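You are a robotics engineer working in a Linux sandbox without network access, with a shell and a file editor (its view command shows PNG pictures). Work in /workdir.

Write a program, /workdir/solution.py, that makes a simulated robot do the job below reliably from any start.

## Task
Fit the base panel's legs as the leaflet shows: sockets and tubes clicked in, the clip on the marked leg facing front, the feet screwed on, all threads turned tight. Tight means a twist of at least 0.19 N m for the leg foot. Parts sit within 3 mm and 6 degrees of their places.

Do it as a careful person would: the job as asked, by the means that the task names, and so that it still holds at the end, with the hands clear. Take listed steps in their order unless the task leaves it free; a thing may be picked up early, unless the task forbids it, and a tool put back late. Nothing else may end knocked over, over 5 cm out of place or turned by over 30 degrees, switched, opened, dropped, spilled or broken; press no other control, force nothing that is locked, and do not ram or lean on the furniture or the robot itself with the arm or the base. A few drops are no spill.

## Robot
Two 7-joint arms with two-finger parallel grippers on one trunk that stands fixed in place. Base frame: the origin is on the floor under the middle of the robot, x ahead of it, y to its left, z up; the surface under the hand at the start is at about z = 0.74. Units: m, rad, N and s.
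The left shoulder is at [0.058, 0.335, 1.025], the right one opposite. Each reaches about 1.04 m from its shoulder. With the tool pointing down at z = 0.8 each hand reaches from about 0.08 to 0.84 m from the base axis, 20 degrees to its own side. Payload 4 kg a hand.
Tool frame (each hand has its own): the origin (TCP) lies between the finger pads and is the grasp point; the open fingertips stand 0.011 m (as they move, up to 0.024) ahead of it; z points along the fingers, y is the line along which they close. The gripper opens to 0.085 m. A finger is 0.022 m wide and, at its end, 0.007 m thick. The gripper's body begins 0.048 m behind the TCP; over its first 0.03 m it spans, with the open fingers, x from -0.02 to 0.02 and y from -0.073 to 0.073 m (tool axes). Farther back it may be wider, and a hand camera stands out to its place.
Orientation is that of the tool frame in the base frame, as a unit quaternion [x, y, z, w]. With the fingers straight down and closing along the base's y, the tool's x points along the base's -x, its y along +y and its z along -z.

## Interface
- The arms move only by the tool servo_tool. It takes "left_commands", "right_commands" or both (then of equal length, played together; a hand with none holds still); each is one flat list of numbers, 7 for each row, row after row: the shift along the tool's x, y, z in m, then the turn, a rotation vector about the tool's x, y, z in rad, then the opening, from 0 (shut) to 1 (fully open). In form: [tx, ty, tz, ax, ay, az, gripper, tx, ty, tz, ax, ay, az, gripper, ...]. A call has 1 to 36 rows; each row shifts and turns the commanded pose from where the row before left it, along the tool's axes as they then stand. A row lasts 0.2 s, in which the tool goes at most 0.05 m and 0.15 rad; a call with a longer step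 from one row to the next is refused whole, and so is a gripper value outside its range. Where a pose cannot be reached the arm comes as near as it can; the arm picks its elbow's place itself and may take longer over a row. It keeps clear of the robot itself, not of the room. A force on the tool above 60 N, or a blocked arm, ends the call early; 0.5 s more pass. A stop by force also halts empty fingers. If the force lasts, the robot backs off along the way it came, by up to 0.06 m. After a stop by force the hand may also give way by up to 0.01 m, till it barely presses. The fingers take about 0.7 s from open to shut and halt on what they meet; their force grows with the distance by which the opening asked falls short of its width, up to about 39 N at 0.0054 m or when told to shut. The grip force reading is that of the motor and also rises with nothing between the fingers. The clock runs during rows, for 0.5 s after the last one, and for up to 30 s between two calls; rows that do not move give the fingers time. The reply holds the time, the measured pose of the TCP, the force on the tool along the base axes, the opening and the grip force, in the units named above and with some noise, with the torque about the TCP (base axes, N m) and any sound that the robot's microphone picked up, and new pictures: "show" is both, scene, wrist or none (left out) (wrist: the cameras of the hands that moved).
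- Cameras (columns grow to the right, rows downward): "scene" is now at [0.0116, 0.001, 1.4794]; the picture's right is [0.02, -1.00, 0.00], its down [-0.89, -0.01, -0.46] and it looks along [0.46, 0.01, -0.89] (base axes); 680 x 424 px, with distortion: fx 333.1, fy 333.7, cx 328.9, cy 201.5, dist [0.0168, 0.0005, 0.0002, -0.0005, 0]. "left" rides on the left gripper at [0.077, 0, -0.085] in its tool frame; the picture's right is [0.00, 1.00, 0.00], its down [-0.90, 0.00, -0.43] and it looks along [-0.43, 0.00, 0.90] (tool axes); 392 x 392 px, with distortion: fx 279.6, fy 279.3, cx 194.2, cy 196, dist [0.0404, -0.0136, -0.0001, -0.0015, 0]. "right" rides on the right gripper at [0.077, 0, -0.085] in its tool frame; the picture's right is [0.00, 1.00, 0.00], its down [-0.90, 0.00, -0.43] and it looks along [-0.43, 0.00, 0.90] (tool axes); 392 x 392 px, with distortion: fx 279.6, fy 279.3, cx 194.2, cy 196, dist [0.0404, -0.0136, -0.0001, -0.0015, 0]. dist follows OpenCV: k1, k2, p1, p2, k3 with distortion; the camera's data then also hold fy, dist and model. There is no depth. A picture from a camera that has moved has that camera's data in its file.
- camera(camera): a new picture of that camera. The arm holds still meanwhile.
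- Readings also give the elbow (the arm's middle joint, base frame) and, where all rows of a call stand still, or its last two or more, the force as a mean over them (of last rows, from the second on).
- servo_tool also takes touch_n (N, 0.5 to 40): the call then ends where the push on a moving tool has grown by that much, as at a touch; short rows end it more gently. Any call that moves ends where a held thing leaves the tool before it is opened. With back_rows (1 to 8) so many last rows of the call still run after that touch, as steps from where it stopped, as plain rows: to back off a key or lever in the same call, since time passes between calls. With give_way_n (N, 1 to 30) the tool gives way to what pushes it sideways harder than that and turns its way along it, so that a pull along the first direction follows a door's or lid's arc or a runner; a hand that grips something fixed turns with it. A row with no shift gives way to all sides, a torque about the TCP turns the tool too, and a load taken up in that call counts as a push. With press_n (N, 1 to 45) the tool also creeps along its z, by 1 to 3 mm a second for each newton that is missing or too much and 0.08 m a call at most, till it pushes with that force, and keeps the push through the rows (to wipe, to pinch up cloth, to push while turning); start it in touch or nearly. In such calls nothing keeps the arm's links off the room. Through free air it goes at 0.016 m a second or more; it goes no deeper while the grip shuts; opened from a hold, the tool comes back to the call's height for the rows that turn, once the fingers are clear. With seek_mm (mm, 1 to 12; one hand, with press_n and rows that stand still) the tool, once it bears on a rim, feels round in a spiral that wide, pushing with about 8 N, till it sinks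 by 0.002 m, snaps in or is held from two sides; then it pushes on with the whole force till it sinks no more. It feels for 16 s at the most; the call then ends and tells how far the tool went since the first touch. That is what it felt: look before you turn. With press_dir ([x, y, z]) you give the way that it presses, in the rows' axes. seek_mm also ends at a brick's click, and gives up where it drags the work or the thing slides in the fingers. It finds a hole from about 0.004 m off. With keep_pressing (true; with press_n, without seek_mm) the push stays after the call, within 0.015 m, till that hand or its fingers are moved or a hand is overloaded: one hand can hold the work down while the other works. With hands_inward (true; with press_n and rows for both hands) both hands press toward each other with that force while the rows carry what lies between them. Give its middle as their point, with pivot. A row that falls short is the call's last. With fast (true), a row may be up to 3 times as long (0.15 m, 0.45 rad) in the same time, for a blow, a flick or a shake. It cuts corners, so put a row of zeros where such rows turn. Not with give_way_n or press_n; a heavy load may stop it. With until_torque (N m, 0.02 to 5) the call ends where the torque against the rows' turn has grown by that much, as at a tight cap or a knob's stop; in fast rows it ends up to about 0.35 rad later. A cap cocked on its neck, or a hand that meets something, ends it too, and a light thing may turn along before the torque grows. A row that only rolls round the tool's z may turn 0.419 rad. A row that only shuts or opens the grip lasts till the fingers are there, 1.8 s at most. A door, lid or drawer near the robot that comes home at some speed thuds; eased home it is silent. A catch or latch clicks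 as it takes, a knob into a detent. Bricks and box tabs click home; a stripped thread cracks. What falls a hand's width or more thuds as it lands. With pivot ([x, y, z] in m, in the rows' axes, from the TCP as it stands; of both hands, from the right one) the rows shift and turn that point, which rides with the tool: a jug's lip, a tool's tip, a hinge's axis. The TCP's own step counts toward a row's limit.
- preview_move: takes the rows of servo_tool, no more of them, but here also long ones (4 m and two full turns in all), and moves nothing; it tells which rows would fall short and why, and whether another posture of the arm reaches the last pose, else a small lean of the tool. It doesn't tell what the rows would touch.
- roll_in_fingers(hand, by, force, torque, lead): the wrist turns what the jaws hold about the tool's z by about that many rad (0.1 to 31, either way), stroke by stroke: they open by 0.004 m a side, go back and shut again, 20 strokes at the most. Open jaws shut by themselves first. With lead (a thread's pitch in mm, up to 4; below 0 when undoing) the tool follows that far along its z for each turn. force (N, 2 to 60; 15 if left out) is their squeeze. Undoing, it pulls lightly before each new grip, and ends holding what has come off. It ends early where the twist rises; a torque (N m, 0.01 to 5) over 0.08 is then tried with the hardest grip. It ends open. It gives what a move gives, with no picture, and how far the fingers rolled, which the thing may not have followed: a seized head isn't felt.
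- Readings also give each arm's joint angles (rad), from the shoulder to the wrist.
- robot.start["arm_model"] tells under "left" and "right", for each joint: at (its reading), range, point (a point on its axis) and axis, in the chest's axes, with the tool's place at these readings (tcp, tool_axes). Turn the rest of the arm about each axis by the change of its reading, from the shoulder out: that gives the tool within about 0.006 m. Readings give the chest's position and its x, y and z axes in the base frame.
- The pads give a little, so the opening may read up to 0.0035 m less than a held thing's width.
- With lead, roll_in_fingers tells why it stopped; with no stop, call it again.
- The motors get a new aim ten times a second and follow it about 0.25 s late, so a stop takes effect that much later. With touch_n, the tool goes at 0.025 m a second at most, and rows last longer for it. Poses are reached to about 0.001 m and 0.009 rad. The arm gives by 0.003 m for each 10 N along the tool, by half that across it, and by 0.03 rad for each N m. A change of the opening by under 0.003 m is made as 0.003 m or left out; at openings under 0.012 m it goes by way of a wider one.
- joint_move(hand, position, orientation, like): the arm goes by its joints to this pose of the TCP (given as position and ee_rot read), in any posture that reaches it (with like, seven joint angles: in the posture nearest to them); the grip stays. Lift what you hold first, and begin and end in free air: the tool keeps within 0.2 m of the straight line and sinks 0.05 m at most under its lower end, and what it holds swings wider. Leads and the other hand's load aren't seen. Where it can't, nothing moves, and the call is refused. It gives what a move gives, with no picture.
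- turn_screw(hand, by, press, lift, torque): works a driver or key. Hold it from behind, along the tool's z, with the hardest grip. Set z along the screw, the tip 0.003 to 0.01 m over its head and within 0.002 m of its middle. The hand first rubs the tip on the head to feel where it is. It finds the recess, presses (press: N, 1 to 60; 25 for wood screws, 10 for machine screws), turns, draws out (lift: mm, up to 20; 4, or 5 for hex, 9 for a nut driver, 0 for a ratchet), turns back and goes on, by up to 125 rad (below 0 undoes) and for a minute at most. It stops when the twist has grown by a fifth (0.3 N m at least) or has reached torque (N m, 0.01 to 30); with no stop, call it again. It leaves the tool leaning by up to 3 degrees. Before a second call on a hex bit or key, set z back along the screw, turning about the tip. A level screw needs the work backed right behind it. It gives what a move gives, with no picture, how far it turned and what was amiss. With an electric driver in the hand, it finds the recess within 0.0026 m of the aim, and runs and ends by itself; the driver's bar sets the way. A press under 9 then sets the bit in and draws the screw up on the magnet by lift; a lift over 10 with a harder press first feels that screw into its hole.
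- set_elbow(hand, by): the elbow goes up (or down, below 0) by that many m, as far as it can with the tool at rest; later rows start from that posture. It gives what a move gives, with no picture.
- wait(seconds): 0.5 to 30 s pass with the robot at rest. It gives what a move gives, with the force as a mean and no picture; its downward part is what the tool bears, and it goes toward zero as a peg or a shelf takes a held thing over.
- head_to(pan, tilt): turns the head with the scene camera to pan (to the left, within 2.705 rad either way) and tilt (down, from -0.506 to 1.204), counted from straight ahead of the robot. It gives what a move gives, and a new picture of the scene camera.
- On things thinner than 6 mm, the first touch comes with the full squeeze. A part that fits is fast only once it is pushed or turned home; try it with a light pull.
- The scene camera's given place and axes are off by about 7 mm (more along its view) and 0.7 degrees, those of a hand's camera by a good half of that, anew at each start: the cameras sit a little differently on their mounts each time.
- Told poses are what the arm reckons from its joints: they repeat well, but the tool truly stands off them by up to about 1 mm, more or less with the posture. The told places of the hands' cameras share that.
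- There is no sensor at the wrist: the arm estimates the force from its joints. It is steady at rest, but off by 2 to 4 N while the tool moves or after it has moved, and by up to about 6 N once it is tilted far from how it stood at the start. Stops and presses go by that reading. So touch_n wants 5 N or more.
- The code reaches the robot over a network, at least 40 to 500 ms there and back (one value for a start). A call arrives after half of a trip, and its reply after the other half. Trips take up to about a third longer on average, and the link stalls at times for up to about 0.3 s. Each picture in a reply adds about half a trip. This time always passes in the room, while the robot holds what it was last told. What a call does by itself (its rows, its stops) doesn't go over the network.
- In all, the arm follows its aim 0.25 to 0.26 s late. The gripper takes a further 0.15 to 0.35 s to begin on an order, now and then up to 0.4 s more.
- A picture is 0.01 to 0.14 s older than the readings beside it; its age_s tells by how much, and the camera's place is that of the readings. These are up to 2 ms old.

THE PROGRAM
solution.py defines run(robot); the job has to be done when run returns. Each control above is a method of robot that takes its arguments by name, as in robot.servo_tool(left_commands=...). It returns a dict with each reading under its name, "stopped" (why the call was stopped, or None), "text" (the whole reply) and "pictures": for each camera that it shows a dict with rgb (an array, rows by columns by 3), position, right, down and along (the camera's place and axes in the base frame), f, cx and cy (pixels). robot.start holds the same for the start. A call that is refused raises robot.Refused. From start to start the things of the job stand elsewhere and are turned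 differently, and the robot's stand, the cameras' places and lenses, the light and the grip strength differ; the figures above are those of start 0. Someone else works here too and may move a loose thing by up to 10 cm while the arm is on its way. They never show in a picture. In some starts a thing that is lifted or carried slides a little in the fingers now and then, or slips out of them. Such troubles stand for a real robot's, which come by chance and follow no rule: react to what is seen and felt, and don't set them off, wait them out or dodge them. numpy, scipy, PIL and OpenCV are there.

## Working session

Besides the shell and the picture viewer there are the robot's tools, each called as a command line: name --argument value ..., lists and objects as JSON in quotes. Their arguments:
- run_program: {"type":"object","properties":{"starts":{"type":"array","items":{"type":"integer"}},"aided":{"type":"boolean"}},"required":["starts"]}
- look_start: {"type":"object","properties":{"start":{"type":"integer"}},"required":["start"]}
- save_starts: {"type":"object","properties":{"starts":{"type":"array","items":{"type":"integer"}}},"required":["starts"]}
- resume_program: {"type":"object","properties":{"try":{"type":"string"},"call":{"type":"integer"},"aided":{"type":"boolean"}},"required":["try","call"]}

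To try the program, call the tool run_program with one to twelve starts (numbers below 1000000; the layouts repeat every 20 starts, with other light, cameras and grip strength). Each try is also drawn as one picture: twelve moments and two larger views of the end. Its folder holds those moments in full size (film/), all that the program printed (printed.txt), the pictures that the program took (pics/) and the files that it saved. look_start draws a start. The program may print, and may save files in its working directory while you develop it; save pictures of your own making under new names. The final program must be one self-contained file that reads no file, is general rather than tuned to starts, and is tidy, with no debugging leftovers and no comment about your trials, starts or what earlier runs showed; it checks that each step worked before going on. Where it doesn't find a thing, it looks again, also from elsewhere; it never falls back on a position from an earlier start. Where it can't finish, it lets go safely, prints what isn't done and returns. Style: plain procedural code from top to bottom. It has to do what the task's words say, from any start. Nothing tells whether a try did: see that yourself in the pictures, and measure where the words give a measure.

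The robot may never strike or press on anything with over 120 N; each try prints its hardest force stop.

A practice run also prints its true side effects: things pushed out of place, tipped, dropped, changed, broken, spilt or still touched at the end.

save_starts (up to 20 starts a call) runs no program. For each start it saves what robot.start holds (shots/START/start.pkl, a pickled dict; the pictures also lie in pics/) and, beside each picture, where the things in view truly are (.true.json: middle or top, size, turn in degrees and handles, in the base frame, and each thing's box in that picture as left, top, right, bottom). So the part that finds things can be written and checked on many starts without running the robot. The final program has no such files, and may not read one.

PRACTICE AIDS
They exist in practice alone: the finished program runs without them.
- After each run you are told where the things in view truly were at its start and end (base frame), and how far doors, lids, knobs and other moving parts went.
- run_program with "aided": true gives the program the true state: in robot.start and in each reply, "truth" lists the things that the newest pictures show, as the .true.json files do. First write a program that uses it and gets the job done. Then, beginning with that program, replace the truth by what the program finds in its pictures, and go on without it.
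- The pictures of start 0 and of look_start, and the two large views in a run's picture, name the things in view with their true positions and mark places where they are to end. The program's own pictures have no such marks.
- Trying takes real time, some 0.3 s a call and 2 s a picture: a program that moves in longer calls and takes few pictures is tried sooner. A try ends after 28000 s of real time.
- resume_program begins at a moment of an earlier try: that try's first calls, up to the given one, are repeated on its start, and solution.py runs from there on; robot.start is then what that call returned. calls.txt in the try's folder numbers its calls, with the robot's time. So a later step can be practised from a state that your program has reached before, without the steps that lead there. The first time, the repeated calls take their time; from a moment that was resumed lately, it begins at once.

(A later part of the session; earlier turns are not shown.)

```bash
cd /workdir && grep -v "^ *[0-9]* *[0-9.]*    \| seat \|hover\|locate \|see_grip" runs/055_start149/trace.txt | cut -c1-180 | sed -n '/^ 364/,$p' | head -150
```

```text
 364  882.1 standing tube 1 scene None true z 0.813 yaw 171.0
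 364  882.1 standing tube 2 scene None true z 0.813 yaw 135.0
 374  916.1 examine tube [0.553 0.152 0.756] [('tube', np.float64(0.83), 'err [-0.3 -0.2 -0.1] tilt 89.9/90')] true (array([0.554, 0.151, 0.756]), 90)
 374  916.1 surveyed tube [([0.465, 0.362, 0.755], np.float64(0.76), 90), ([0.554, 0.151, 0.756], np.float64(0.83), 90)] true [([0.467, 0.359, 0.756], 90), ([0.554, 0.151, 0.756], 
 374  916.1 ===== tube loose tcfffft cpu 98
 374  916.1 take right [0.5537 0.1508 0.7559] tilt 90 leg 1 cost 3.2
 386  960.8 grip slant 42 lean 48 w 0.0328 f 42.9 [-0.7561  0.4907 -0.0414]
 388  962.8 set_in 1 30
 389  970.8 go calls 1 q [-0.607  1.14  -1.408  1.691  0.346  1.033  1.33 ] model [0.49 0.56 1.11 2.16]
 390  970.8 panel d [-0.9  0.8] 0.2 err [-1.1  0.1] 0.4
 391  973.9 go calls 1 q [-0.644  1.258 -1.337  1.679  0.443  1.03   1.424] model [0.49 0.53 1.06 2.28]
 394  979.0 set_in -> True h 2.8
 394  979.0 make_fast
 396  982.4 grip_standing
 398  988.4 panel d [0.3 0.4] 0.0 err [-0.8  0.6] 0.4
 398  988.4 standing tube 1 right z 0.9 yaw 0.0 true z 0.814 yaw -173.0
 403  997.8 grip slant 0 lean 0 w 0.0328 f 42.8 [ 0.3325  0.3678 -0.1428]
 403  997.8 click_home
 408 1007.4 panel d [-0.   0.1] 0.0 err [-0.8  0.7] 0.5
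 408 1007.4 ===== tube loose tffff cpu 113
 408 1007.4 take left [0.4643 0.3636 0.7549] tilt 90 leg 2 cost 4.4
 420 1042.0 grip slant 1 lean 90 w 0.0328 f 42.1 [0.0617 0.3573 1.1457]
 422 1044.0 put_down
 427 1056.2 ===== tube loose cfffft cpu 122
 436 1085.5 examine tube [0.61  0.36  0.756] [('tube', np.float64(0.78), 'err [ 0.8 -0.1 -1. ] tilt 90.2/90')] true (array([0.607, 0.36 , 0.757]), 90)
 436 1085.5 take left [0.6078 0.3599 0.756 ] tilt 90 leg 2 cost 2.2
 440 1097.5 !! take the tube is not where it was
 440 1097.5 !! fit_next the tube is not where it was
 440 1097.5 back_off
 441 1101.3 survey
 444 1113.6 standing tube 2 scene None true z 0.813 yaw 135.0
 454 1147.1 examine tube [0.689 0.357 0.756] [('tube', np.float64(0.87), 'err [ 0.6 -0.9 -1. ] tilt 90.1/90')] true (array([0.689, 0.357, 0.757]), 90)
 454 1147.1 surveyed tube [([0.69, 0.356, 0.756], np.float64(0.87), 90)] true [([0.689, 0.357, 0.757], 90)]
 454 1147.1 ===== tube loose cfffft cpu 134
 454 1147.1 take left [0.6896 0.3561 0.756 ] tilt 90 leg None cost 4.1
 463 1168.9 grip slant 24 lean 66 w 0.0328 f 42.8 [-0.5049  0.4085  0.5693]
 465 1171.0 put_down
 466 1179.5 go calls 1 q [-1.096  1.606 -1.433  1.173  0.391  1.363  1.646] model [ 0.61 -0.67  1.47  2.36]
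 470 1186.4 ===== tube loose cfft cpu 138
 470 1186.4 take left [0.58   0.39   0.7901] tilt 0 leg 2 cost 0.0
 479 1209.5 grip slant 0 lean 0 w 0.0324 f 43.1 [-0.0888  0.5262  0.1238]
 481 1211.6 set_in 2 210
 483 1216.9 panel d [ 0.8 -0.7] -0.0 err [-0.  -0.1] 0.4
 486 1224.0 set_in -> True h 4.5
 486 1224.0 make_fast
 486 1224.0 click_home
 491 1233.4 panel d [-0.2 -0.5] 0.1 err [-0.2 -0.6] -0.5
 491 1233.4 ===== clip loose cff cpu 143
 500 1259.0 examine clip [0.363 0.461 0.75 ] [('clip', np.float64(0.95), 'err [ 0.4 -0.5 -0.2] tilt 0.2/0 yaw 0.2')] true (array([0.361, 0.463, 0.751]), 0)
 500 1259.0 take left [0.363  0.4616 0.7498] tilt 0 leg 2 cost 0.5
 509 1295.6 grip slant 13 lean 12 w 0.0605 f 43.0 [0.2539 0.9111 0.3282]
 511 1297.7 set_in 2 0
 513 1302.7 panel d [0.2 0.1] 0.0 err [ 0.  -0.5] -0.5
 516 1312.5 set_in -> True h 16.2
 516 1312.5 make_fast
 521 1319.9 !! track_panel the panel is not where it was
 521 1319.9 !! make_fast the panel is not where it was
 521 1319.9 back_off
 522 1322.2 survey
 525 1332.7 surveyed clip [] true [([0.277, 0.233, 0.755], 159)]
 525 1332.7 make_fast
 525 1332.7 grip_standing
 528 1340.6 panel d [0.8 0.3] -0.1 err [0.1 0. ] 0.1
 528 1340.6 standing clip 2 left None true z 0.755 yaw 174.0
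 529 1349.4 go calls 1 q [ 0.496  0.11   0.037  2.295 -0.251  0.696 -1.737] model [ 0.32  0.16  0.68 -2.24]
 530 1349.4 panel d [ 0.1 -0.4] 0.1 err [ 0.2 -0.4] 0.2
 530 1349.4 standing clip 2 left None true z 0.755 yaw 174.0
 533 1360.1 panel d [-0.4 -0.1] -0.0 err [-0.2 -0.5] 0.2
 533 1360.1 standing clip 2 left None true z 0.755 yaw 174.0
 535 1365.3 panel d [-0.1  0.4] -0.1 err [-0.3 -0.2] 0.1
 535 1365.3 standing clip 2 left None true z 0.755 yaw 174.0
 535 1365.3 !! grip_standing the clip is not on its leg
 535 1365.3 !! make_fast the clip is not on its leg
 535 1365.3 back_off
 536 1367.7 survey
 539 1376.0 standing clip 2 scene None true z 0.755 yaw 174.0
 541 1390.9 go calls 1 q [-1.23  -0.466 -0.866  2.349 -0.471  1.148 -1.47 ] model [ 0.3   0.16  0.96 -2.61]
 549 1411.1 examine clip [0.273 0.223 0.775] [('clip', np.float64(0.94), 'err [ 0.8 -0.4  0.1] tilt 160.6/159 yaw -0.0')] true (array([0.277, 0.233, 0.755]), 159)
 576 1503.8 surveyed clip [([0.279, 0.232, 0.756], np.float64(0.88), 161)] true [([0.277, 0.233, 0.755], 159)]
 576 1503.8 ===== clip loose cffff cpu 209
 576 1503.8 take right [0.279  0.2323 0.7558] tilt 161 leg None cost 40.7
 585 1531.7 grip slant 19 lean 180 w 0.0439 f 42.0 [0.7792 0.5283 0.4987]
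 587 1533.8 put_down
 593 1552.9 ===== clip loose ffffc cpu 218
 602 1576.7 examine clip [ 0.67  -0.39   0.753] [('clip', np.float64(0.92), 'err [ 0.2  0.3 -0.2] tilt 175.9/176 yaw -0.1')] true (array([ 0.67 , -0.391,  0.749]), 176)
 602 1576.7 take right [ 0.6703 -0.3888  0.7496] tilt 176 leg None cost 24.4
 611 1629.1 grip slant 57 lean 120 w 0.0445 f 42.4 [ 0.3637 -0.7492  0.6065]
 613 1631.1 put_down
 618 1645.8 ===== clip loose ffffc cpu 253
 627 1670.5 examine clip [ 0.61 -0.36  0.77] [('clip', np.float64(0.76), 'err [-0.3  1.1  0.7] tilt 90.1/90 yaw -4.0')] true (array([ 0.646, -0.379,  0.761]), 90)
 627 1670.5 take right [ 0.6448 -0.3761  0.7616] tilt 90 leg None cost 11.5
 631 1716.7 !! take the clip is not where it was
 631 1716.7 !! fit_next the clip is not where it was
 631 1716.7 back_off
 632 1725.2 survey
 635 1733.5 standing clip 2 scene None true z 0.761 yaw 2.0
 635 1733.5 surveyed clip [([0.643, -0.376, 0.761], np.float64(0.86), 91)] true [([0.646, -0.379, 0.761], 90)]
 635 1733.5 ===== clip loose cffff cpu 305
 635 1733.5 take right [ 0.6434 -0.3757  0.761 ] tilt 91 leg None cost 13.6
 640 1758.5 !! take the clip is not where it was
 640 1758.5 !! fit_next the clip is not where it was
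 640 1758.5 back_off
 641 1766.9 survey
 644 1775.1 standing clip 2 scene None true z 0.761 yaw 2.0
 644 1775.1 surveyed clip [([0.643, -0.375, 0.761], np.float64(0.85), 90)] true [([0.646, -0.379, 0.761], 90)]
 644 1775.1 ===== clip loose cffff cpu 325
 644 1775.1 take right [ 0.6434 -0.3754  0.761 ] tilt 90 leg None cost 11.3
 649 1800.0 !! take the clip is not where it was
 649 1800.0 !! fit_next the clip is not where it was
 649 1800.0 back_off
 650 1808.4 survey
 653 1816.1 standing clip 2 scene None true z 0.761 yaw 2.0
 663 1848.5 examine clip [ 0.644 -0.376  0.761] [('clip', np.float64(0.72), 'err [-0.3  1.2  0.6] tilt 90.3/90 yaw -10.9')] true (array([ 0.646, -0.379,  0.761]), 90)
 693 1942.6 surveyed clip [([0.645, -0.376, 0.762], np.float64(0.87), 90)] true [([0.646, -0.379, 0.761], 90)]
 693 1942.6 ===== clip loose cffff cpu 371
 693 1942.6 take right [ 0.6448 -0.3759  0.7621] tilt 90 leg None cost 16.0
 702 1983.9 grip slant 17 lean 108 w 0.0608 f 42.7 [ 0.0528  0.0353 -0.1739]
 704 1986.0 put_down
 709 1999.7 ===== clip loose ffffc cpu 393
 719 2030.0 examine clip [ 0.64  -0.36   0.763] [('clip', np.float64(0.92), 'err [-0.5  1.1 -0.5] tilt 0.6/0 yaw -0.0')] true (array([ 0.642, -0.356,  0.751]), 0)
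 719 2030.0 take right [ 0.6397 -0.3549  0.7495] tilt 1 leg 2 cost 0.0
 728 2066.9 grip slant 1 lean 0 w 0.0605 f 42.7 [ 0.3074 -0.1115  0.0526]
 730 2068.9 set_in 2 0
 732 2076.4 panel d [-0.5  0.3] 0.1 err [-0.7  0.1] 0.2
 737 2089.2 set_in -> True h 16.3
 737 2089.2 make_fast
 745 2112.3 panel d [ 1.  -0.3] -0.0 err [ 0.2 -0.2] 0.2
 745 2112.3 standing clip 2 left z 0.6 yaw 3.4 true z 0.797 yaw 4.0
 745 2112.3 !! make_fast the clip is not home
 745 2112.3 back_off
 746 2114.6 survey
 749 2124.8 surveyed clip [] true []
 749 2124.8 make_fast
 749 2124.8 grip_standing
 752 2134.0 panel d [-0.6  0.4] -0.0 err [-0.4  0.2] 0.2
 752 2134.0 standing clip 2 right z 1.7 yaw 3.7 true z 0.797 yaw 4.0
 757 2143.4 grip slant 36 lean 36 w 0.0408 f 42.5 [ 0.1273 -0.3828  0.5765]
 765 2165.5 panel d [ 0.6 -0.5] 0.0 err [ 0.2 -0.3] 0.2
 765 2165.5 standing clip 2 left z 1.5 yaw -1.3 true z 0.797 yaw -1.0
 765 2165.5 ===== foot loose ffff cpu 417
 777 2207.0 examine foot [ 0.654 -0.253  0.769] [('foot', np.float64(0.93), 'err [-0.7  0.9 -1.1] tilt 0.5/0')] true (array([ 0.656, -0.255,  0.764]), 0)
 786 2236.1 examine foot [ 0.376 -0.424  0.769] [('foot', np.float64(0.87), 'err [-0.1 -0.1 -1. ] tilt 0.1/0')] true (array([ 0.377, -0.425,  0.764]), 0)
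 795 2264.7 examine foot [ 0.369 -0.248  0.773] [('foot', np.float64(0.87), 'err [-0.1  0.8 -0.5] tilt 0.2/0')] true (array([ 0.37 , -0.249,  0.767]), 0)
 795 2264.7 take right [ 0.3764 -0.4263  0.7683] tilt 0 leg 0 cost 0.0
 804 2290.9 grip slant 1 lean 0 w 0.0576 f 42.7 [0.759  0.2787 0.2819]
 806 2293.0 set_in 0 210
 808 2299.2 panel d [-1.   0.8] -0.0 err [-0.8  0.5] 0.2
 811 2306.5 set_in -> True h 16.0
 811 2306.5 make_fast
 811 2306.5 screw_home
```

```bash
cd /workdir && cat src/j_act.py src/z_run.py
```

```text
# ---------------------------------------------------------------- taking and putting down

def shut_on(held):
    set_grip(0)
    if abs(reading("grip_width") - held["width"]) > 0.004:
        set_grip(held["width"] + held["spare"])
        raise Setback(f"the fingers have missed the {held['kind']}")
    state["held"] = held


def close_on(kind, grasp):
    """Comes down on a part from above its grasp pose and shuts the fingers on it."""
    if np.dot((1, 0.05), apart(backed(grasp["tool"], APPROACH), state["aim"])) > 0.015:
        go(backed(grasp["tool"], APPROACH))
    set_grip(grasp["width"] + grasp["spare"])
    slide(backed(grasp["tool"], 0.045))
    slide(backed(grasp["tool"], 0.03))
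    if slide(grasp["tool"], 0.005, touch_n=8) and apart(grasp["tool"], tool_pose())[0] > 0.004:
        raise Setback(f"the fingers have met something on their way to the {kind}")
    shut_on(dict(grasp, kind=kind))
    state["held"]["grip"] = inv(tool_pose()) @ grasp["tool"] @ grasp["grip"]


def let_go():
    width, state["held"] = state["held"]["width"], None
    set_grip(width + SPARE_OPENING)


def take(part, legs, grasp):
    """Looks at a part from the side and from above, lifts it and sees how it sits in the fingers."""
    def regrasp(near):
        found = choose_grasp(part, legs, [state["hand"]], near)
        if found is None:
            raise Setback(f"the {kind} can't be gripped where it is")
        return found

    kind, known = part["kind"], dict(part)
    use_hand(grasp["hand"])
    if kind == "tube" and np.sin(tilt(part["pose"])) > 0.7:
        axis = np.arctan2(part["pose"][1, 2], part["pose"][0, 2])
        views = looks_at([(middle_of(part), (axis, axis + np.pi), 45, 0.24)])
    else:
        views = looks_at([(middle_of(part), lean_and_twist(grasp["tool"])[1] + np.radians((-80, 80)), 30)])
    views = views or [look_at(middle_of(part), np.radians(np.arange(0, 360, 45)))]
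    bearing = lean_and_twist(state["aim"])[1]
    first = refit(part, views, [other for other in known_parts() if other is not part])
    if first is None or first["merit"] < 0.7:
        views += looks_at([(middle_of(part), bearing + np.radians((-90, 90)), 30)])
    part = locate(known, views)
    if kind == "tube" and not way_round(views[0], part):
        views += looks_at([(middle_of(part), bearing + np.pi, 45, 0.24)])
        part = locate(known, views)
    grasp = regrasp(None)
    go(backed(grasp["tool"], APPROACH))
    views.append(look())
    part = locate(known, views)
    grasp = regrasp(grasp["tool"])
    close_on(kind, grasp)
    state["loose"] = [other for other in state["loose"] if other is not part]
    lift(0.1 if kind == "socket" else APPROACH, 0.015)
    view = look()
    see_grip(view)
    if kind == "socket" and tilt(part["pose"]) < 0.1:
        see_pegs(view, part["pose"])


def put_down():
    """Lays the held part on a free spot, as upright and as handy for the next grasp as may be."""
    held, others = state["held"], known_parts()
    poses, costs = restings(held["kind"], held, free_spots(state["hand"], others), others)
    if not np.isfinite(costs.min()):
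        raise Setback(f"there is no place to put the {held['kind']} down")
    pose = poses[costs.argmin()]
    tool = pose @ inv(held["grip"])
    go(shift(z=0.04) @ tool)
    slide(shift(z=0.012) @ tool)
    slide(shift(z=-0.004) @ tool, 0.003, touch_n=6)
    state["loose"].append(dict(kind=held["kind"], pose=pose, merit=1, odds=1, views=0, examined=tilt(pose) < 0.01))
    let_go()
    lift(APPROACH)


def lay_aside(part):
    """Lifts a part that has just been seen and puts it down elsewhere."""
    grasp = choose_grasp(part, [], list(SIDE))
    if grasp is None:
        raise Setback(f"the {part['kind']} can't be laid aside")
    use_hand(grasp["hand"])
    close_on(part["kind"], grasp)
    lift(APPROACH, 0.015)
    see_grip(look())
    put_down()


# ---------------------------------------------------------------- setting parts on their legs

# Between which heights over its seat a part seems to stand when it has found its way in.
ENTERED = {"socket": (-0.01, 0.006), "tube": (-0.01, 0.012), "clip": (-0.01, 0.05), "foot": (0.005, 0.019)}


def height_over(home):
    return (tool_pose() @ state["held"]["grip"])[2, 3] - home[2, 3]


def press(force, rows, **options):
    """Pushes the held part straight down with this force."""
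    play([state["aim"]] * rows, press_n=force, press_dir=(state["aim"][:3, :3].T @ -UP).tolist(), **options)


def hover(leg, twist):
    """Brings the held part above and beside its leg, to where the hand's camera sees past it."""
    kind = state["held"]["kind"]
    mouth = shift(z=MOUTH_HEIGHT[kind]) @ seat(kind, leg)
    tool = mouth @ spin(twist) @ inv(state["held"]["grip"])
    ahead = unit(tool[:3, 0] * (1, 1, 0))
    offsets = block((-0.05, -0.03, 0, 0.04), (0, -0.05, 0.05), (0.03, 0.05, 0.08, 0.12))
    tools = frame(pos=offsets @ [ahead, np.cross(UP, ahead), UP]) @ tool
    marks = np.vstack([apply(mouth, disc(0.022, 0)), apply(seat("socket", leg), disc(0.035, 0))])[::3]
    go(easiest(tools, 8 * norm(offsets, axis=1) - 4 * share_in_sight(tools, marks, balls_now()), balls_now()))


def is_in(home):
    """Whether the held part has clicked, or has gone down far enough and not beside its seat."""
    low, high = ENTERED[state["held"]["kind"]]
    beside = norm((tool_pose() @ state["held"]["grip"] - home)[:2, 3])
    return state["clicked"] or (low < height_over(home) < high and beside < 0.008)


def lower(home, tool):
    """Lowers the held part onto its seat from just over the mouth, with a light push if it catches on the rim."""
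    kind = state["held"]["kind"]
    lowest = shift(z=CLIP_DROP if kind == "clip" else -0.003) @ tool
    slide(shift(z=MOUTH_HEIGHT[kind] + 0.005) @ tool)
    slide(lowest, 0.0015 if kind == "foot" else 0.003, touch_n=7)
    if not is_in(home):
        press(12, 6)
    if kind == "clip" and CLIP_DROP + 0.003 < height_over(home) < MOUTH_HEIGHT[kind] - 0.004:
        slide(shift(z=lowest[2, 3] - state["aim"][2, 3]) @ state["aim"], 0.003, touch_n=12)


def set_in(leg, twist, feel_round):
    """Sets the held part on its leg, turned by the twist. Returns whether it has found its way in.

    A part that catches is aimed anew if it has slid in the fingers or the panel has moved.
    """
    held, tried = state["held"], None
    kind, mouth = held["kind"], MOUTH_HEIGHT[held["kind"]]
    for _ in range(3):
        hover(leg, twist)
        view = look()
        see_grip(view)
        home = see_seat(view, kind, leg)
        tool = home @ spin(twist) @ inv(held["grip"])
        if tried is not None and np.dot((1, 0.03), apart(tried, tool)) < 0.002:
            break
        go(shift(z=mouth + 0.016) @ tool)
        state["clicked"], tried = False, tool
        lower(home, tool)
        if feel_round and not is_in(home):
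            press(12, 6, seek_mm=3)
        if is_in(home):
            return True
        lift(mouth + HOVER - height_over(home), 0.01)
    return False


def bring_to_leg(legs):
    """Sets the held part on the handiest of these legs, or puts it down if it can't go to any as it is held."""
    held = state["held"]
    kind = held["kind"]
    for attempt in range(5):
        if kind == "socket" and attempt:
            held["grip"] = held["grip"] @ spin(np.pi / 2)  # its hidden pegs may stand the other way
        cost, leg, twist = min((cost + 0.5 * (leg != held["leg"]), leg, twist)
                               for leg in legs for twist, cost in zip(*fittings(kind, leg, held)))
        if held["leg"] is None or not np.isfinite(cost):
            put_down()
            return
        held["leg"] = leg
        if set_in(leg, twist, feel_round=attempt > 1):
            state["fitted"][kind, leg], state["pending"] = shift(z=ENTRY_HEIGHT[kind]), (kind, leg)
            return
    raise Setback(f"the {kind} does not go in")


def see_standing(kind, leg, view=None):
    """The offset from its seat in which the part stands on this leg, in this view or else in views from its sides.

    A part that is gone counts as loose again.
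    """
    offset = None if view is None else standing(view, kind, leg)
    for x, y, _ in LEGS[leg] * [(-1, 0, 0), (0, -1, 0), (1, 0, 0)]:  # the first two have the panel behind the part
        middle, bearing = apply(seat(kind, leg), [MIDDLE[kind]])[0], heading(state["panel"]) + np.arctan2(y, x)
        for view in looks_at([(middle, bearing, 35)] if offset is None else []):
            track_panel(view)
            offset = standing(view, kind, leg)
    if offset is None:
        del state["fitted"][kind, leg]
        state["pending"] = None
        raise Setback(f"the {kind} is not on its leg")
    return offset


def grip_standing(kind, leg):
    """Takes hold of the part that stands on this leg; of any but the clip with the fingers straight down."""
    part = dict(kind=kind, pose=seat(kind, leg) @ state["fitted"][kind, leg])
    others = [other for other in known_parts() if (other["kind"], other.get("leg")) != (kind, leg)]
    options = [grasp for grasp in grasps(part, SIDE, others)
               if kind == "clip" or (grasp["fits"] and slant(grasp["tool"]) < 0.02)]
    if not options:
        raise Setback(f"the {kind} can't be gripped on its leg")
    for grasp in options:
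        grasp["cost"] += (grasp["hand"] != state["hand"]) + 0.05 * apart(state["aim"], grasp["tool"])[1]
        grasp["cost"] += min(fittings(kind, leg, grasp)[1].min(), 8) if kind == "clip" else 0
    grasp = min(options, key=lambda grasp: grasp["cost"] + 3 * failures_near(grasp))
    state["failed"].append(grasp["tool"])
    use_hand(grasp["hand"])
    go(backed(grasp["tool"], APPROACH))
    view = look()
    home = see_seat(view, kind, leg)
    offset = see_standing(kind, leg, view)
    if kind == "clip" or abs(offset - state["fitted"][kind, leg])[2, 3] > 0.003:
        state["fitted"][kind, leg] = offset
    if kind == "tube" and way_round(view, dict(part, pose=home @ offset)) < 0:
        del state["fitted"][kind, leg]
        state["pending"] = None
        lay_aside(dict(part, pose=turned_over(part)))
        raise Setback("the tube stood upside down in its socket")
    close_on(kind, dict(grasp, tool=home @ state["fitted"][kind, leg] @ inv(grasp["grip"])))
    state["failed"].pop()


# ---------------------------------------------------------------- making parts fast

TIGHT = 0.5  # N m; 0.19 are asked for, and the reading may be off by 0.3
SLOW_TURN = 2.6  # the last part of the thread, in rad, is turned slowly


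def click_home():
    """Presses the held part down, harder and harder, till it is heard to click."""
    for force in (30, 45):
        if not state["clicked"]:
            press(force, 10)
    if not state["clicked"]:
        slide(shift(z=-0.003) @ state["aim"], 0.001)
    press(3, 10)
    if not state["clicked"]:
        raise Setback(f"the {state['held']['kind']} has not clicked in")


def wrist_roll():
    return SIDE[state["hand"]] * reading("joint angles")[6]


def roll_room(direction, limit):
    """How far the hand can roll about the leg till its wrist is at this limit or the furniture is in the way."""
    angles = np.arange(0, 1.08 * (limit - direction * wrist_roll()), 0.05)
    blocked = clearance(hand_balls(FULL_OPENING), state["aim"] @ spin(direction * angles), state["furniture"]) < 0.008
    return max(angles[~np.maximum.accumulate(blocked)], default=0.0)


def roll_tool(angle, step, **options):
    """Rolls the tool clockwise, following the thread if it holds the foot. Returns why it stopped early, or None."""
    angles = np.linspace(0, angle, int(abs(angle) / step) + 2)[1:]
    lead = np.outer(angles * THREAD_LEAD * bool(state["held"]), UP)
    return play(state["aim"] @ spin(angles) @ frame(pos=lead), **options)


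def feels_tight(idle):
    """Turns on in tiny steps and tells whether the twist climbs, or stays, well over its idle reading."""
    twists = [0.0] * 3
    for _ in range(7):
        play([state["aim"] @ spin(0.012)])
        twists.append(reading("moment")[2] - idle)
        if twists[-1] > TIGHT + 0.2 or min(twists[-4:]) > TIGHT:
            return True
    return False


def screw_home(leg):
    """Turns the held foot in, stroke by stroke and slowly at the end, till it is tight."""
    held, idle = state["held"], [reading("moment")[2]]
    to_go = state["fitted"]["foot", leg][2, 3] / THREAD_LEAD
    for _ in range(60):
        fast = to_go > SLOW_TURN + 0.1
        limit = 2.3 if fast else 1.7
        if roll_room(1, limit) < (1.0 if fast else 0.3):
            let_go()
            roll_tool(-roll_room(-1, limit), 0.4)
            shut_on(held)
        angle, before = min(roll_room(1, limit), to_go - SLOW_TURN if fast else 0.5), wrist_roll()
        if fast:
            stopped = roll_tool(angle, 0.14, until_torque=0.9)
        else:
            stopped = roll_tool(angle, 0.015, until_torque=0.45, press_n=8)
        to_go -= wrist_roll() - before if stopped else angle
        state["fitted"]["foot", leg] = shift(z=max(to_go, 0) * THREAD_LEAD)
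        if (stopped or reading("moment")[2] - np.median(idle) > TIGHT) and feels_tight(np.median(idle)):
            if to_go < 2 * np.pi:
                return
            roll_tool(before - wrist_roll() - 0.3, 0.1)
            raise Setback("the foot has jammed in its thread")
        idle.append(reading("moment")[2])
    raise Setback("the foot has not come tight")


def turn_clip(leg):
    """Turns the held clip about its leg toward the front and takes it down, as far as the hand is free to go."""
    held, offset = state["held"], state["fitted"]["clip", leg]
    shares = np.linspace(0, 1, 3 + int(abs(heading(offset)) / 0.05 + abs(offset[2, 3]) / 0.002))
    steps = frame(pos=-np.outer(shares * offset[2, 3], UP)) @ spin(-shares * heading(offset))
    tools = state["aim"] @ held["grip"] @ steps @ inv(held["grip"])
    things = obstacles([part for part in known_parts() if part.get("leg") != leg])[2:]
    free = np.isfinite(placing_costs(state["hand"], tools, held["width"], APPROACH, things))
    play(tools[np.logical_and.accumulate(free)], touch_n=7)


def check_clip(tolerance):
    """Looks whether the clip, which sits loosely on its leg, is down on its socket and faces the front."""
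    leg = state["marked"]
    state["pending"] = ("clip", leg)
    use_hand("left" if seat("clip", leg)[1, 3] > 0 else "right")
    offset = state["fitted"]["clip", leg] = see_standing("clip", leg)
    if offset[2, 3] > 0.005 or abs(heading(offset)) > tolerance:
        raise Setback("the clip is not home")
    state["pending"] = None


def check_foot(view, leg):
    """Sees whether the foot that has come tight is down on its tube."""
    offset = standing(view, "foot", leg)
    if offset is not None and offset[2, 3] > 0.004:
        state["fitted"]["foot", leg], state["pending"] = offset, ("foot", leg)
        raise Setback("the foot is not home")


def make_fast(kind, leg):
    """Brings the part that stands on this leg home, lets go of it and looks at the result."""
    askew = {"clip": np.inf, "foot": 0.05}.get(kind, 0.25)
    if state["held"] and slant(state["aim"]) > askew and not state["clicked"]:
        let_go()
        lift(APPROACH)
    if not state["held"]:
        grip_standing(kind, leg)
    if kind == "foot":
        screw_home(leg)
    elif kind == "clip":
        turn_clip(leg)
    else:
        click_home()
    state["fitted"][kind, leg] = np.eye(4)
    state.update(pending=(kind, leg) if kind == "clip" else None, clicked=False)
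    let_go()
    lift(APPROACH + 0.02)
    if kind == "clip":
        check_clip(0.045)
        return
    view = look()
    track_panel(view)
    if kind == "foot":
        check_foot(view, leg)
# ---------------------------------------------------------------- the job

def make_room(kind):
    """Moves a loose part aside that lies close to one of this kind, so that the fingers get at that."""
    pairs = [(spacing(other, part), other)
             for part in loose_parts(kind) for other in state["loose"] if other is not part]
    for distance, part in sorted(pairs, key=lambda pair: pair[0]):
        grasp = choose_grasp(part, [], list(SIDE)) if distance < 0.09 else None
        if grasp is not None:
            take(part, [], grasp)
            put_down()
            return
    raise Setback(f"no {kind} is in sight and in reach")


def fit_next(kind):
    """Takes one more part of this kind to a leg; those that lie awkwardly go first, while there is a choice of legs."""
    examine_new(kind)
    legs = open_legs(kind)
    plans = [(choose_grasp(part, legs, list(SIDE)), part) for part in loose_parts(kind)]
    plans = [(grasp["total"] - 6 * (grasp["leg"] is not None and tilt(part["pose"]) > 0.5), grasp, part)
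             for grasp, part in plans if grasp is not None]
    if not plans:
        make_room(kind)
        return
    _, grasp, part = min(plans, key=lambda plan: plan[0])
    state["failed"].append(grasp["tool"])
    take(part, legs, grasp)
    state["failed"].pop()
    bring_to_leg(legs)


def back_off():
    """Gets the working hand clear after a setback; a part that stands on its leg is left there."""
    if state["hand"]:
        if state["held"] and state["pending"]:
            let_go()
        elif not state["held"] and state["opening"] == 0:
            set_grip(0.065)
        lift(APPROACH if state["aim"][2, 3] < SAFE_HEIGHT - APPROACH else 0)


def empty_hand():
    if state["held"]:
        use_hand(state["held"]["hand"])
        put_down()


def undone():
    """The kinds of the parts that are not yet fast, in the leaflet's order."""
    return [kind for kind in COUNT for _ in range(unfitted(kind) + (kind in (state["pending"] or ())))]


def work():
    """Fits one part after another; after a setback it looks the table over and goes on from what it sees.

    The work on the feet may turn the clip, so that is looked at once more at the end.
    """
    setbacks, upset = 0, False
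    for _ in range(100):
        kind = (undone() or ["clip"])[0]
        try:
            if upset:
                back_off()
            if state["marked"] is None:
                first_survey()
            elif upset:
                survey(kind, thorough=setbacks % 3 == 2)
                empty_hand()
            upset = False
            if not undone():
                check_clip(0.07)
                return
            if state["pending"] is None:
                fit_next(kind)
            if state["pending"] is not None:
                make_fast(*state["pending"])
                setbacks = 0
        except Setback as setback:
            print(f"Setback: {setback}.")
            setbacks, upset = setbacks + 1, True
            if setbacks > 9:
                return


def run(robot):
    state.update(robot=robot, reading=dict(robot.start), chest=np.array(robot.start["chest position"]), table=0.74,
                 mounts={}, casts={}, panel=None, top=None, marked=None, furniture=[], boards=[], loose=[],
                 fitted={}, pending=None, failed=[], hand=None, held=None, opening=FULL_OPENING, clicked=False)
    for hand in SIDE:
        state["hand"] = hand
        state["aim"] = tool_pose()
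        slide(shift(-0.08, 0, SAFE_HEIGHT - state["aim"][2, 3]) @ state["aim"])
        swing_to(PARKED)
    state["hand"] = None

    work()

    for step in (back_off, empty_hand, park):
        with suppress(Setback):
            step()
    missing = ", ".join(f"{undone().count(kind)} x {kind}" for kind in COUNT if kind in undone())
    print(f"Not fitted: {missing}." if missing else "All sockets, tubes, the clip and the feet are fitted.")
```

```bash
cd /workdir && awk '$1>=509 && $1<=525' runs/055_start149/trace.txt | cut -c1-260; grep -n "^ *51[0-9]\|^ *52[0-3]" runs/055_start149/calls.txt | cut -c1-200; ls runs/055_start149/pics | awk -F_ '$1>=505 && $1<=530'
```

```text
 509 1295.6 grip slant 13 lean 12 w 0.0605 f 43.0 [0.2539 0.9111 0.3282]
 511 1297.7 see_grip d [-0.6  0.1  1.3] [-0.2 -1.3 -0.1] err [-0.6  0.   0.6] tilt 1.9/0 yaw 0.3
 511 1297.7 set_in 2 0
 512 1302.7 hover slant 11 [-0.002 -0.029  0.127]
 513 1302.7 see_grip d [-0.1 -0.1 -0.1] [-0.1  0.6  0.3] err [-0.5 -0.1  0.8] tilt 0.4/2 yaw 0.2
 513 1302.7 panel d [0.2 0.1] 0.0 err [ 0.  -0.5] -0.5
 513 1302.7 seat 2 [-0.2 -0. ] [0.2866 0.1681 0.7861]
 516 1312.5    lower/slide {'touch_n': 7} p [0.2772 0.1733 0.827 ] F [-0.5  0.  -0.9] M [ 0.11 -0.24  0.08] w 0.0605 j7 -1.913 []
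 516 1312.5 set_in -> True h 16.2
 516 1312.5 make_fast
 517 1313.9    make_fast/turn_clip {'touch_n': 7} p [0.2774 0.1733 0.8271] F [-0.4  0.1 -0.9] M [ 0.1  -0.24  0.09] w 0.0605 j7 -1.913 []
 521 1319.9 !! track_panel the panel is not where it was
 521 1319.9 !! make_fast the panel is not where it was
 521 1319.9 back_off
 522 1322.2 survey
 525 1332.7 surveyed clip [] true [([0.277, 0.233, 0.755], 159)]
 525 1332.7 make_fast
 525 1332.7 grip_standing
510:510 1297.7 s servo_tool
511:511 1298.0 s camera
512:512 1302.7 s servo_tool
513:513 1303.1 s camera
514:514 1305.8 s servo_tool
515:515 1307.0 s servo_tool
516:516 1312.5 s servo_tool
517:517 1313.9 s servo_tool
518:518 1315.3 s servo_tool
519:519 1317.1 s servo_tool
520:520 1319.9 s servo_tool
521:521 1320.3 s camera
522:522 1322.2 s servo_tool
523:523 1329.2 s servo_tool
507_left.json
507_left.png
509_left.json
509_left.png
511_left.json
511_left.png
513_left.json
513_left.png
515_left.json
515_left.png
522_left.json
522_left.png
530_left.json
530_left.png
```

```bash
cd /workdir && cat src/h_move.py src/f_reach.py
```

```text
# ---------------------------------------------------------------- moving; one hand works while the other is parked

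# Stations high over the table for the left hand: x, y, the twist in degrees, and the arm's posture there.
READY = (0.42, 0.32, 70, [-0.39, 0.66, -1.0, 1.43, 0.56, 1.35, 1.3])
PARKED = (0.27, 0.62, 120, [-1.3, 0.1, -0.4, 1.75, 0.0, 1.3, 1.7])
SAFE_HEIGHT = 1.08


def call(control, **arguments):
    robot = state["robot"]
    try:
        reply = getattr(robot, control)(**arguments)
    except robot.Refused as refusal:
        raise Setback(f"{control} was refused ({refusal})") from None
    state["reading"].update(reply)
    state["clicked"] |= "heard: snap" in reply["text"]
    held = state["held"]
    if held and ("left the tool" in (reply.get("stopped") or "")
                 or state["reading"][held["hand"] + "_grip_width"] < held["width"] - 0.015):
        state.update(held=None, aim=tool_pose() if state["hand"] else None)
        raise Setback(f"the {held['kind']} has slipped out of the fingers")
    return reply


def reading(name):
    return np.asarray(state["reading"][f"{state['hand']}_{name}"])


def tool_pose():
    return frame(Rotation.from_quat(reading("ee_rot")).as_matrix(), reading("position"))


def balls_now():
    return hand_balls(state["held"]["width"] if state["held"] else state["opening"], state["held"])


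def aim_after(asked, stopped):
    """The pose that the next rows start from. Friction leaves the measured orientation off it by a little."""
    tool = tool_pose()
    lag = rotvec(asked[:3, :3].T @ tool[:3, :3])
    reset = norm(lag) > 0.02 or "measured one" in (stopped or "")
    return frame(asked[:3, :3] @ turn(lag * (1 if reset else 0.15)), tool[:3, 3])


def play(poses, **options):
    """Leads the tool through the poses, a row each. Returns why it stopped early, or None."""
    for first in range(0, len(poses), 36):
        chain = np.concatenate([[state["aim"]], poses[first:first + 36]])
        steps = inv(chain[:-1]) @ chain[1:]
        rows = np.c_[steps[:, :3, 3], rotvec(steps[:, :3, :3]), np.full(len(steps), state["opening"] / FULL_OPENING)]
        stopped = call("servo_tool", **{state["hand"] + "_commands": rows.ravel().tolist()}, **options)["stopped"]
        state["aim"] = aim_after(chain[-1], stopped)
        if stopped:
            return stopped
    return None


def set_grip(width):
    state["opening"] = min(width, FULL_OPENING)
    play([state["aim"]])


def slide(goal, step=0.025, **options):
    """Moves the tool straight to the goal and lets it come to rest. Returns why it stopped early, or None."""
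    return play(np.concatenate([glide(state["aim"], goal, step=step), [goal]]), **options)


def lift(height, step=0.025):
    slide(within_reach(state["hand"], np.array([backed(state["aim"], height)]))[0], step)


def go(goal):
    """Takes the tool to the goal through free air."""
    for _ in range(3):
        route = find_route(state["hand"], state["aim"], goal, reading("joint angles")[6], balls_now())
        if route is None:
            raise Setback("there is no free way for the hand")
        legs = zip([state["aim"], *route], [*route, goal])
        if "force" in (play(np.concatenate([glide(start, end, step=0.048) for start, end in legs])) or ""):
            raise Setback("the hand has bumped into something")
        distance, angle = apart(goal, tool_pose())
        if distance < 0.006 and angle < 0.03:
            return
    raise Setback("the hand has fallen short of its goal")


def easiest(tools, costs, balls):
    """The cheapest of these tool poses among those that are in reach and in free air."""
    costs = costs + strain(state["hand"], tools) + burden(clearance(balls, tools, obstacles()), 0.03, 0.008)
    if not np.isfinite(costs.min()):
        raise Setback("the hand has no room there")
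    return tools[costs.argmin()]


def station_pose(station):
    (x, y, twist, _), side = station, SIDE[state["hand"]]
    return shift(x, y * side, SAFE_HEIGHT) @ spin(np.radians(twist) * side) @ frame(DOWN)


def swing_to(station):
    """Takes the arm to a station by its joints, which also sets its elbow right."""
    tool = station_pose(station)
    call("joint_move", hand=state["hand"], position=tool[:3, 3].tolist(),
         orientation=Rotation.from_matrix(tool[:3, :3]).as_quat().tolist(), like=station[3])
    state["aim"] = aim_after(tool, None)


def withdraw():
    """Takes the working hand up and away from the things on the table."""
    try:
        go(station_pose(READY))
    except Setback:
        lift(max(SAFE_HEIGHT - state["aim"][2, 3], 0))


def park():
    """Takes the working hand, if there is one, out of the way to the robot's side."""
    if state["hand"]:
        withdraw()
        swing_to(PARKED)
        state["hand"] = None


def use_hand(hand):
    """Makes this the working hand; unless it holds a part, it opens as it moves."""
    if hand != state["hand"]:
        park()
        state["hand"] = hand
        swing_to(READY)
    elif reading("joint angles")[1] < 0:
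        withdraw()
        swing_to(READY)
    if not state["held"]:
        state["opening"] = FULL_OPENING
# ---------------------------------------------------------------- reach and clearance

UPPER_ARM, FOREARM, HAND_LENGTH = 0.4215, 0.3145, 0.3095
NEAREST, FARTHEST = 0.25, 0.727
FULL_OPENING = 0.085
LENS, SIGHT = np.array([0.077, 0.0, -0.085]), np.array([-0.431, 0.0, 0.902])

# Balls (x, y, z, radius) that wrap a carried part.
WRAPS = {
    "socket": [(0, 0, 0.01, 0.023)] + [(x, y, 0.002, 0.012) for x in (-0.02, 0.02) for y in (-0.02, 0.02)],
    "tube": [(0, 0, z, 0.018) for z in np.linspace(0.012, 0.088, 5)],
    "clip": [(0, 0, 0.009, 0.022), (-0.013, -0.036, 0.011, 0.014), (0.013, -0.036, 0.011, 0.014)],
    "foot": [(0, 0, 0.01, 0.012), (0, 0, 0.04, 0.03)],
}


def wrist_span(hand, tools):
    shoulder = state["chest"] + (0.058, 0.335 * SIDE[hand], 0)
    return tools[..., :3, 3] - HAND_LENGTH * tools[..., :3, 2] - shoulder


def posture(hand, tools, swivel=0.3):
    """Shoulder-to-wrist distance and the three wrist joints for tool poses, with the elbow up and swung out."""
    fingers, closing, span = tools[..., :3, 2], tools[..., :3, 1], wrist_span(hand, tools)
    reach = norm(span, axis=-1, keepdims=True)
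    along = span / reach
    up = unit(UP - along * along[..., 2:])
    outward = np.cos(swivel) * up + np.sin(swivel) * SIDE[hand] * np.cross(up, along)
    ahead = np.clip((reach ** 2 + UPPER_ARM ** 2 - FOREARM ** 2) / (2 * reach), -UPPER_ARM, UPPER_ARM)
    forearm = unit(span - ahead * along - np.sqrt(UPPER_ARM ** 2 - ahead ** 2) * outward)
    elbow_hinge, wrist_hinge = np.cross(along, outward), unit(np.cross(fingers, forearm))

    def angle(a, b, axis):
        return np.arctan2((np.cross(a, b) * axis).sum(axis=-1), (a * b).sum(axis=-1))

    bend = np.arccos(np.clip((forearm * fingers).sum(axis=-1), -1, 1))
    twist, roll = angle(elbow_hinge, wrist_hinge, forearm), SIDE[hand] * angle(wrist_hinge, closing, fingers)
    return reach[..., 0], twist, bend, roll


def burden(value, easy, limit):
    """0 up to the easy value, rising ever more steeply toward the limit, and infinite beyond it."""
    share = np.maximum((value - easy) / (limit - easy), 0)
    return np.where(share > 1, np.inf, share ** 2 + 2 * share ** 16)


def strain(hand, tools, any_roll=False):
    """How hard the tool poses are for the arm: 0 for easy, infinite for out of reach."""
    total = burden(wrist_span(hand, tools)[..., 0], 0.16, 0.08)
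    for swivel in (0.1, 0.45):
        reach, twist, bend, roll = posture(hand, tools, swivel)
        total = total + 0.5 * (burden(reach, 0.69, FARTHEST + 0.001) + burden(reach, 0.28, NEAREST - 0.001)
                               + burden(bend, 1.8, 2.0) + burden(bend, 0.4, 0.12) + burden(np.abs(twist), 1.5, 2.5)
                               + (0 if any_roll else burden(np.abs(roll), 2.3, 2.9)))
    return total


def hand_balls(width, held=None):
    """Balls (x, y, z, radius) in the tool's frame that wrap the hand, the wrist, the cameras and a held part."""
    y, tip = width / 2, fingertip(width)
    half = [(x, y + 0.00375, tip - z, 0.00375) for x in (-0.0078, 0, 0.0078) for z in (0.0034, 0.013, 0.023, 0.033)]
    half += [(0, y + 0.008, tip - 0.018, 0.007), (0, 0.3 * y + 0.048, -0.058, 0.013), (0, 0.056, -0.08, 0.013),
             (0, 0.03, -0.085, 0.028), (-0.042, 0.007, -0.104, 0.018), (0.058, 0.025, -0.17, 0.028)]
    half += [(side * x, *rest) for side in (-1, 1) for x, *rest in (
        (0.006, y + 0.011, tip - 0.032, 0.009), (0.008, y + 0.015, tip - 0.048, 0.013),
        (0.006, 0.6 * y + 0.03, -0.06, 0.017), (0.008, 0.022, -0.056, 0.013), (0.008, 0.007, -0.056, 0.013))]
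    middle = [(0, 0, -0.105, 0.04), (0, 0, -0.14, 0.047), (0, 0, -0.19, 0.048), (0, 0, -0.24, 0.05), (0, 0, -0.3, 0.06),
              (0.085, 0, -0.098, 0.024), (0.055, 0, -0.12, 0.022)]
    balls = np.vstack([half, np.array(half) * (1, -1, 1, 1), middle])
    if held is not None:
        wrap_balls = np.array(WRAPS[held["kind"]], float)
        balls = np.vstack([balls, np.c_[apply(held["grip"], wrap_balls[:, :3]), wrap_balls[:, 3]]])
    return balls


def part_obstacles(part):
    """A part as boxes and cylinders; a socket's ribs and pegs are left out."""
    things = []
    for solid in SOLIDS[part["kind"]][:2 if part["kind"] == "socket" else None]:
        low, high = solid.min(axis=0), solid.max(axis=0)
        things.append(dict(pose=part["pose"] @ shift(*(low + high) / 2), half=(high - low) / 2, round=len(solid) > 8))
    return things


def obstacles(parts=None):
    """All that stands on the table, with these parts (the known ones by default), and the table itself."""
    table = dict(pose=shift(z=state["table"] - 1), half=np.array([5.0, 5.0, 1.0]))
    parts = known_parts() if parts is None else parts
    return [table, panel_box()] + state["boards"] + state["furniture"] + [o for p in parts for o in part_obstacles(p)]


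def clearance(balls, tools, things):
    """For each tool pose, the least gap between the balls and the things; gaps over 0.06 m count as 0.06 m."""
    points = apply(tools, balls[:, :3]).astype(np.float32)
    least = np.full(points.shape[:-1], 0.06, np.float32)
    for thing in things:
        middle = thing["pose"][:3, 3].astype(np.float32)
        near = ((points - middle) ** 2).sum(axis=-1) < (norm(thing["half"]) + 0.12) ** 2
        local = np.abs(apply(inv(thing["pose"]), points[near]))
        if thing.get("round"):
            excess = np.c_[np.hypot(local[:, 0], local[:, 1]), local[:, 2]] - thing["half"][1:]
        else:
            excess = local - thing["half"]
        gap = norm(np.maximum(excess, 0), axis=1) + np.minimum(excess.max(axis=1), 0)
        least[near] = np.minimum(least[near], gap - np.broadcast_to(balls[:, 3], near.shape)[near])
    return least.min(axis=-1)


def share_in_sight(tools, points, balls):
    """For each tool pose, the share of the points that its camera has in the picture and that no ball hides."""
    rays, centres = apply(inv(tools), points) - LENS, balls[:, :3] - LENS
    along = unit(rays) @ centres.T
    hidden = (along > 0.03) & (along < norm(rays, axis=-1)[..., None])
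    hidden &= (centres ** 2).sum(axis=1) - along ** 2 < balls[:, 3] ** 2
    return ((unit(rays) @ SIGHT > np.cos(0.56)) & ~hidden.any(axis=-1)).mean(axis=-1)


def lean_and_twist(pose):
    """A tool's orientation as a lean away from straight down after a twist about the vertical."""
    lean = unit(np.cross(-UP, pose[:3, 2])) * slant(pose)
    return lean, heading(turn(-lean) @ pose[:3, :3] @ DOWN)


def glide(start, end, turns=0, step=0.035):
    """Poses from one (left out) to another, with that many extra turns about the vertical."""
    (lean0, twist0), (lean1, twist1) = lean_and_twist(start), lean_and_twist(end)
    twist = wrap(twist1 - twist0) + 2 * np.pi * turns
    count = max(norm((end - start)[:3, 3]) / step, (abs(twist) + norm(lean1 - lean0)) / 0.14)
    share = np.linspace(0, 1, int(count) + 2)[1:, None]
    return frame(turn(lean0 + share * (lean1 - lean0)) @ turn(UP * (twist0 + share * twist)) @ DOWN,
                 start[:3, 3] + share * (end - start)[:3, 3])


def within_reach(hand, tools):
    """The tool poses, moved level toward or away from the shoulder where they lie out of reach."""
    span = wrist_span(hand, tools)
    level = norm(span[:, :2], axis=1)
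    limits = [np.sqrt(np.maximum(limit ** 2 - span[:, 2] ** 2, 0.03)) for limit in (NEAREST, FARTHEST)]
    tools = tools.copy()
    tools[:, :2, 3] += span[:, :2] * (np.clip(level, *limits) / level - 1)[:, None]
    return tools


def backed(tools, distance):
    """The tool poses taken back by this distance: straight up, or along the fingers from under a fitted foot."""
    way = UP
    for part in fitted_parts():
        offset = tools[..., :3, 3] - part["pose"][:3, 3]
        under = (part["kind"] == "foot") & (norm(offset[..., :2], axis=-1) < 0.05) & (offset[..., 2] < 0)
        way = np.where(under[..., None], -tools[..., :3, 2], way)
    return frame(pos=distance * way) @ tools


def find_route(hand, start, goal, roll, balls):
    """The easiest free way for the tool: straight, or across at some height, if need be by an easier posture."""
    def brought_to(end, height, righting):
        return nudge(end, np.r_[0, 0, height - end[2, 3], -righting * lean_and_twist(end)[0]], end[:3, 3])

    things = obstacles()
    margin = min(0.015, clearance(balls, np.array([start, goal]), things).min() - 0.003)
    top, best = max(start[2, 3], goal[2, 3]), (np.inf, None)
    heights = [None] + [top + rise for rise in (0, 0.04, 0.08, 0.13, 0.2)]
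    for (by_hub, righting), height in itertools.product(((False, 0), (False, 0.7), (True, 0)), heights):
        ends = [end if height is None else brought_to(end, height, righting) for end in (start, goal)]
        for turns in (0, -1, 1):
            across = glide(*ends, turns)
            if by_hub:
                hub = shift(0.42, 0.2 * SIDE[hand], across[len(across) // 2, 2, 3])
                hub = hub @ spin(lean_and_twist(across[len(across) // 2])[1]) @ frame(DOWN)
                across = np.concatenate([glide(ends[0], hub), glide(hub, ends[1])])
            path = np.concatenate([glide(start, ends[0]), ends[:1], across, ends[1:], glide(ends[1], goal)])
            path = np.concatenate([within_reach(hand, path[:-1]), [goal]])
            rolls = np.unwrap(posture(hand, np.concatenate([[start], path]))[3])
            rolls += roll - rolls[0] - wrap(roll - rolls[0])
            cost = 0.02 * len(path) + 0.3 * righting + np.minimum(strain(hand, path, any_roll=True), 6).max()
            cost += 30 * max(np.abs(rolls[3:]).max() - max(2.8, abs(rolls[0])), 0)
            if cost < best[0] and abs(rolls[-1]) < np.pi:
                gaps = clearance(balls, path, things)
                cost += ramp(gaps, 0.035, 0.015).sum() * 0.05
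                if cost < best[0] and gaps.min() > margin:
                    best = (cost, path)
    return best[1] if best[0] < 12 else None
```

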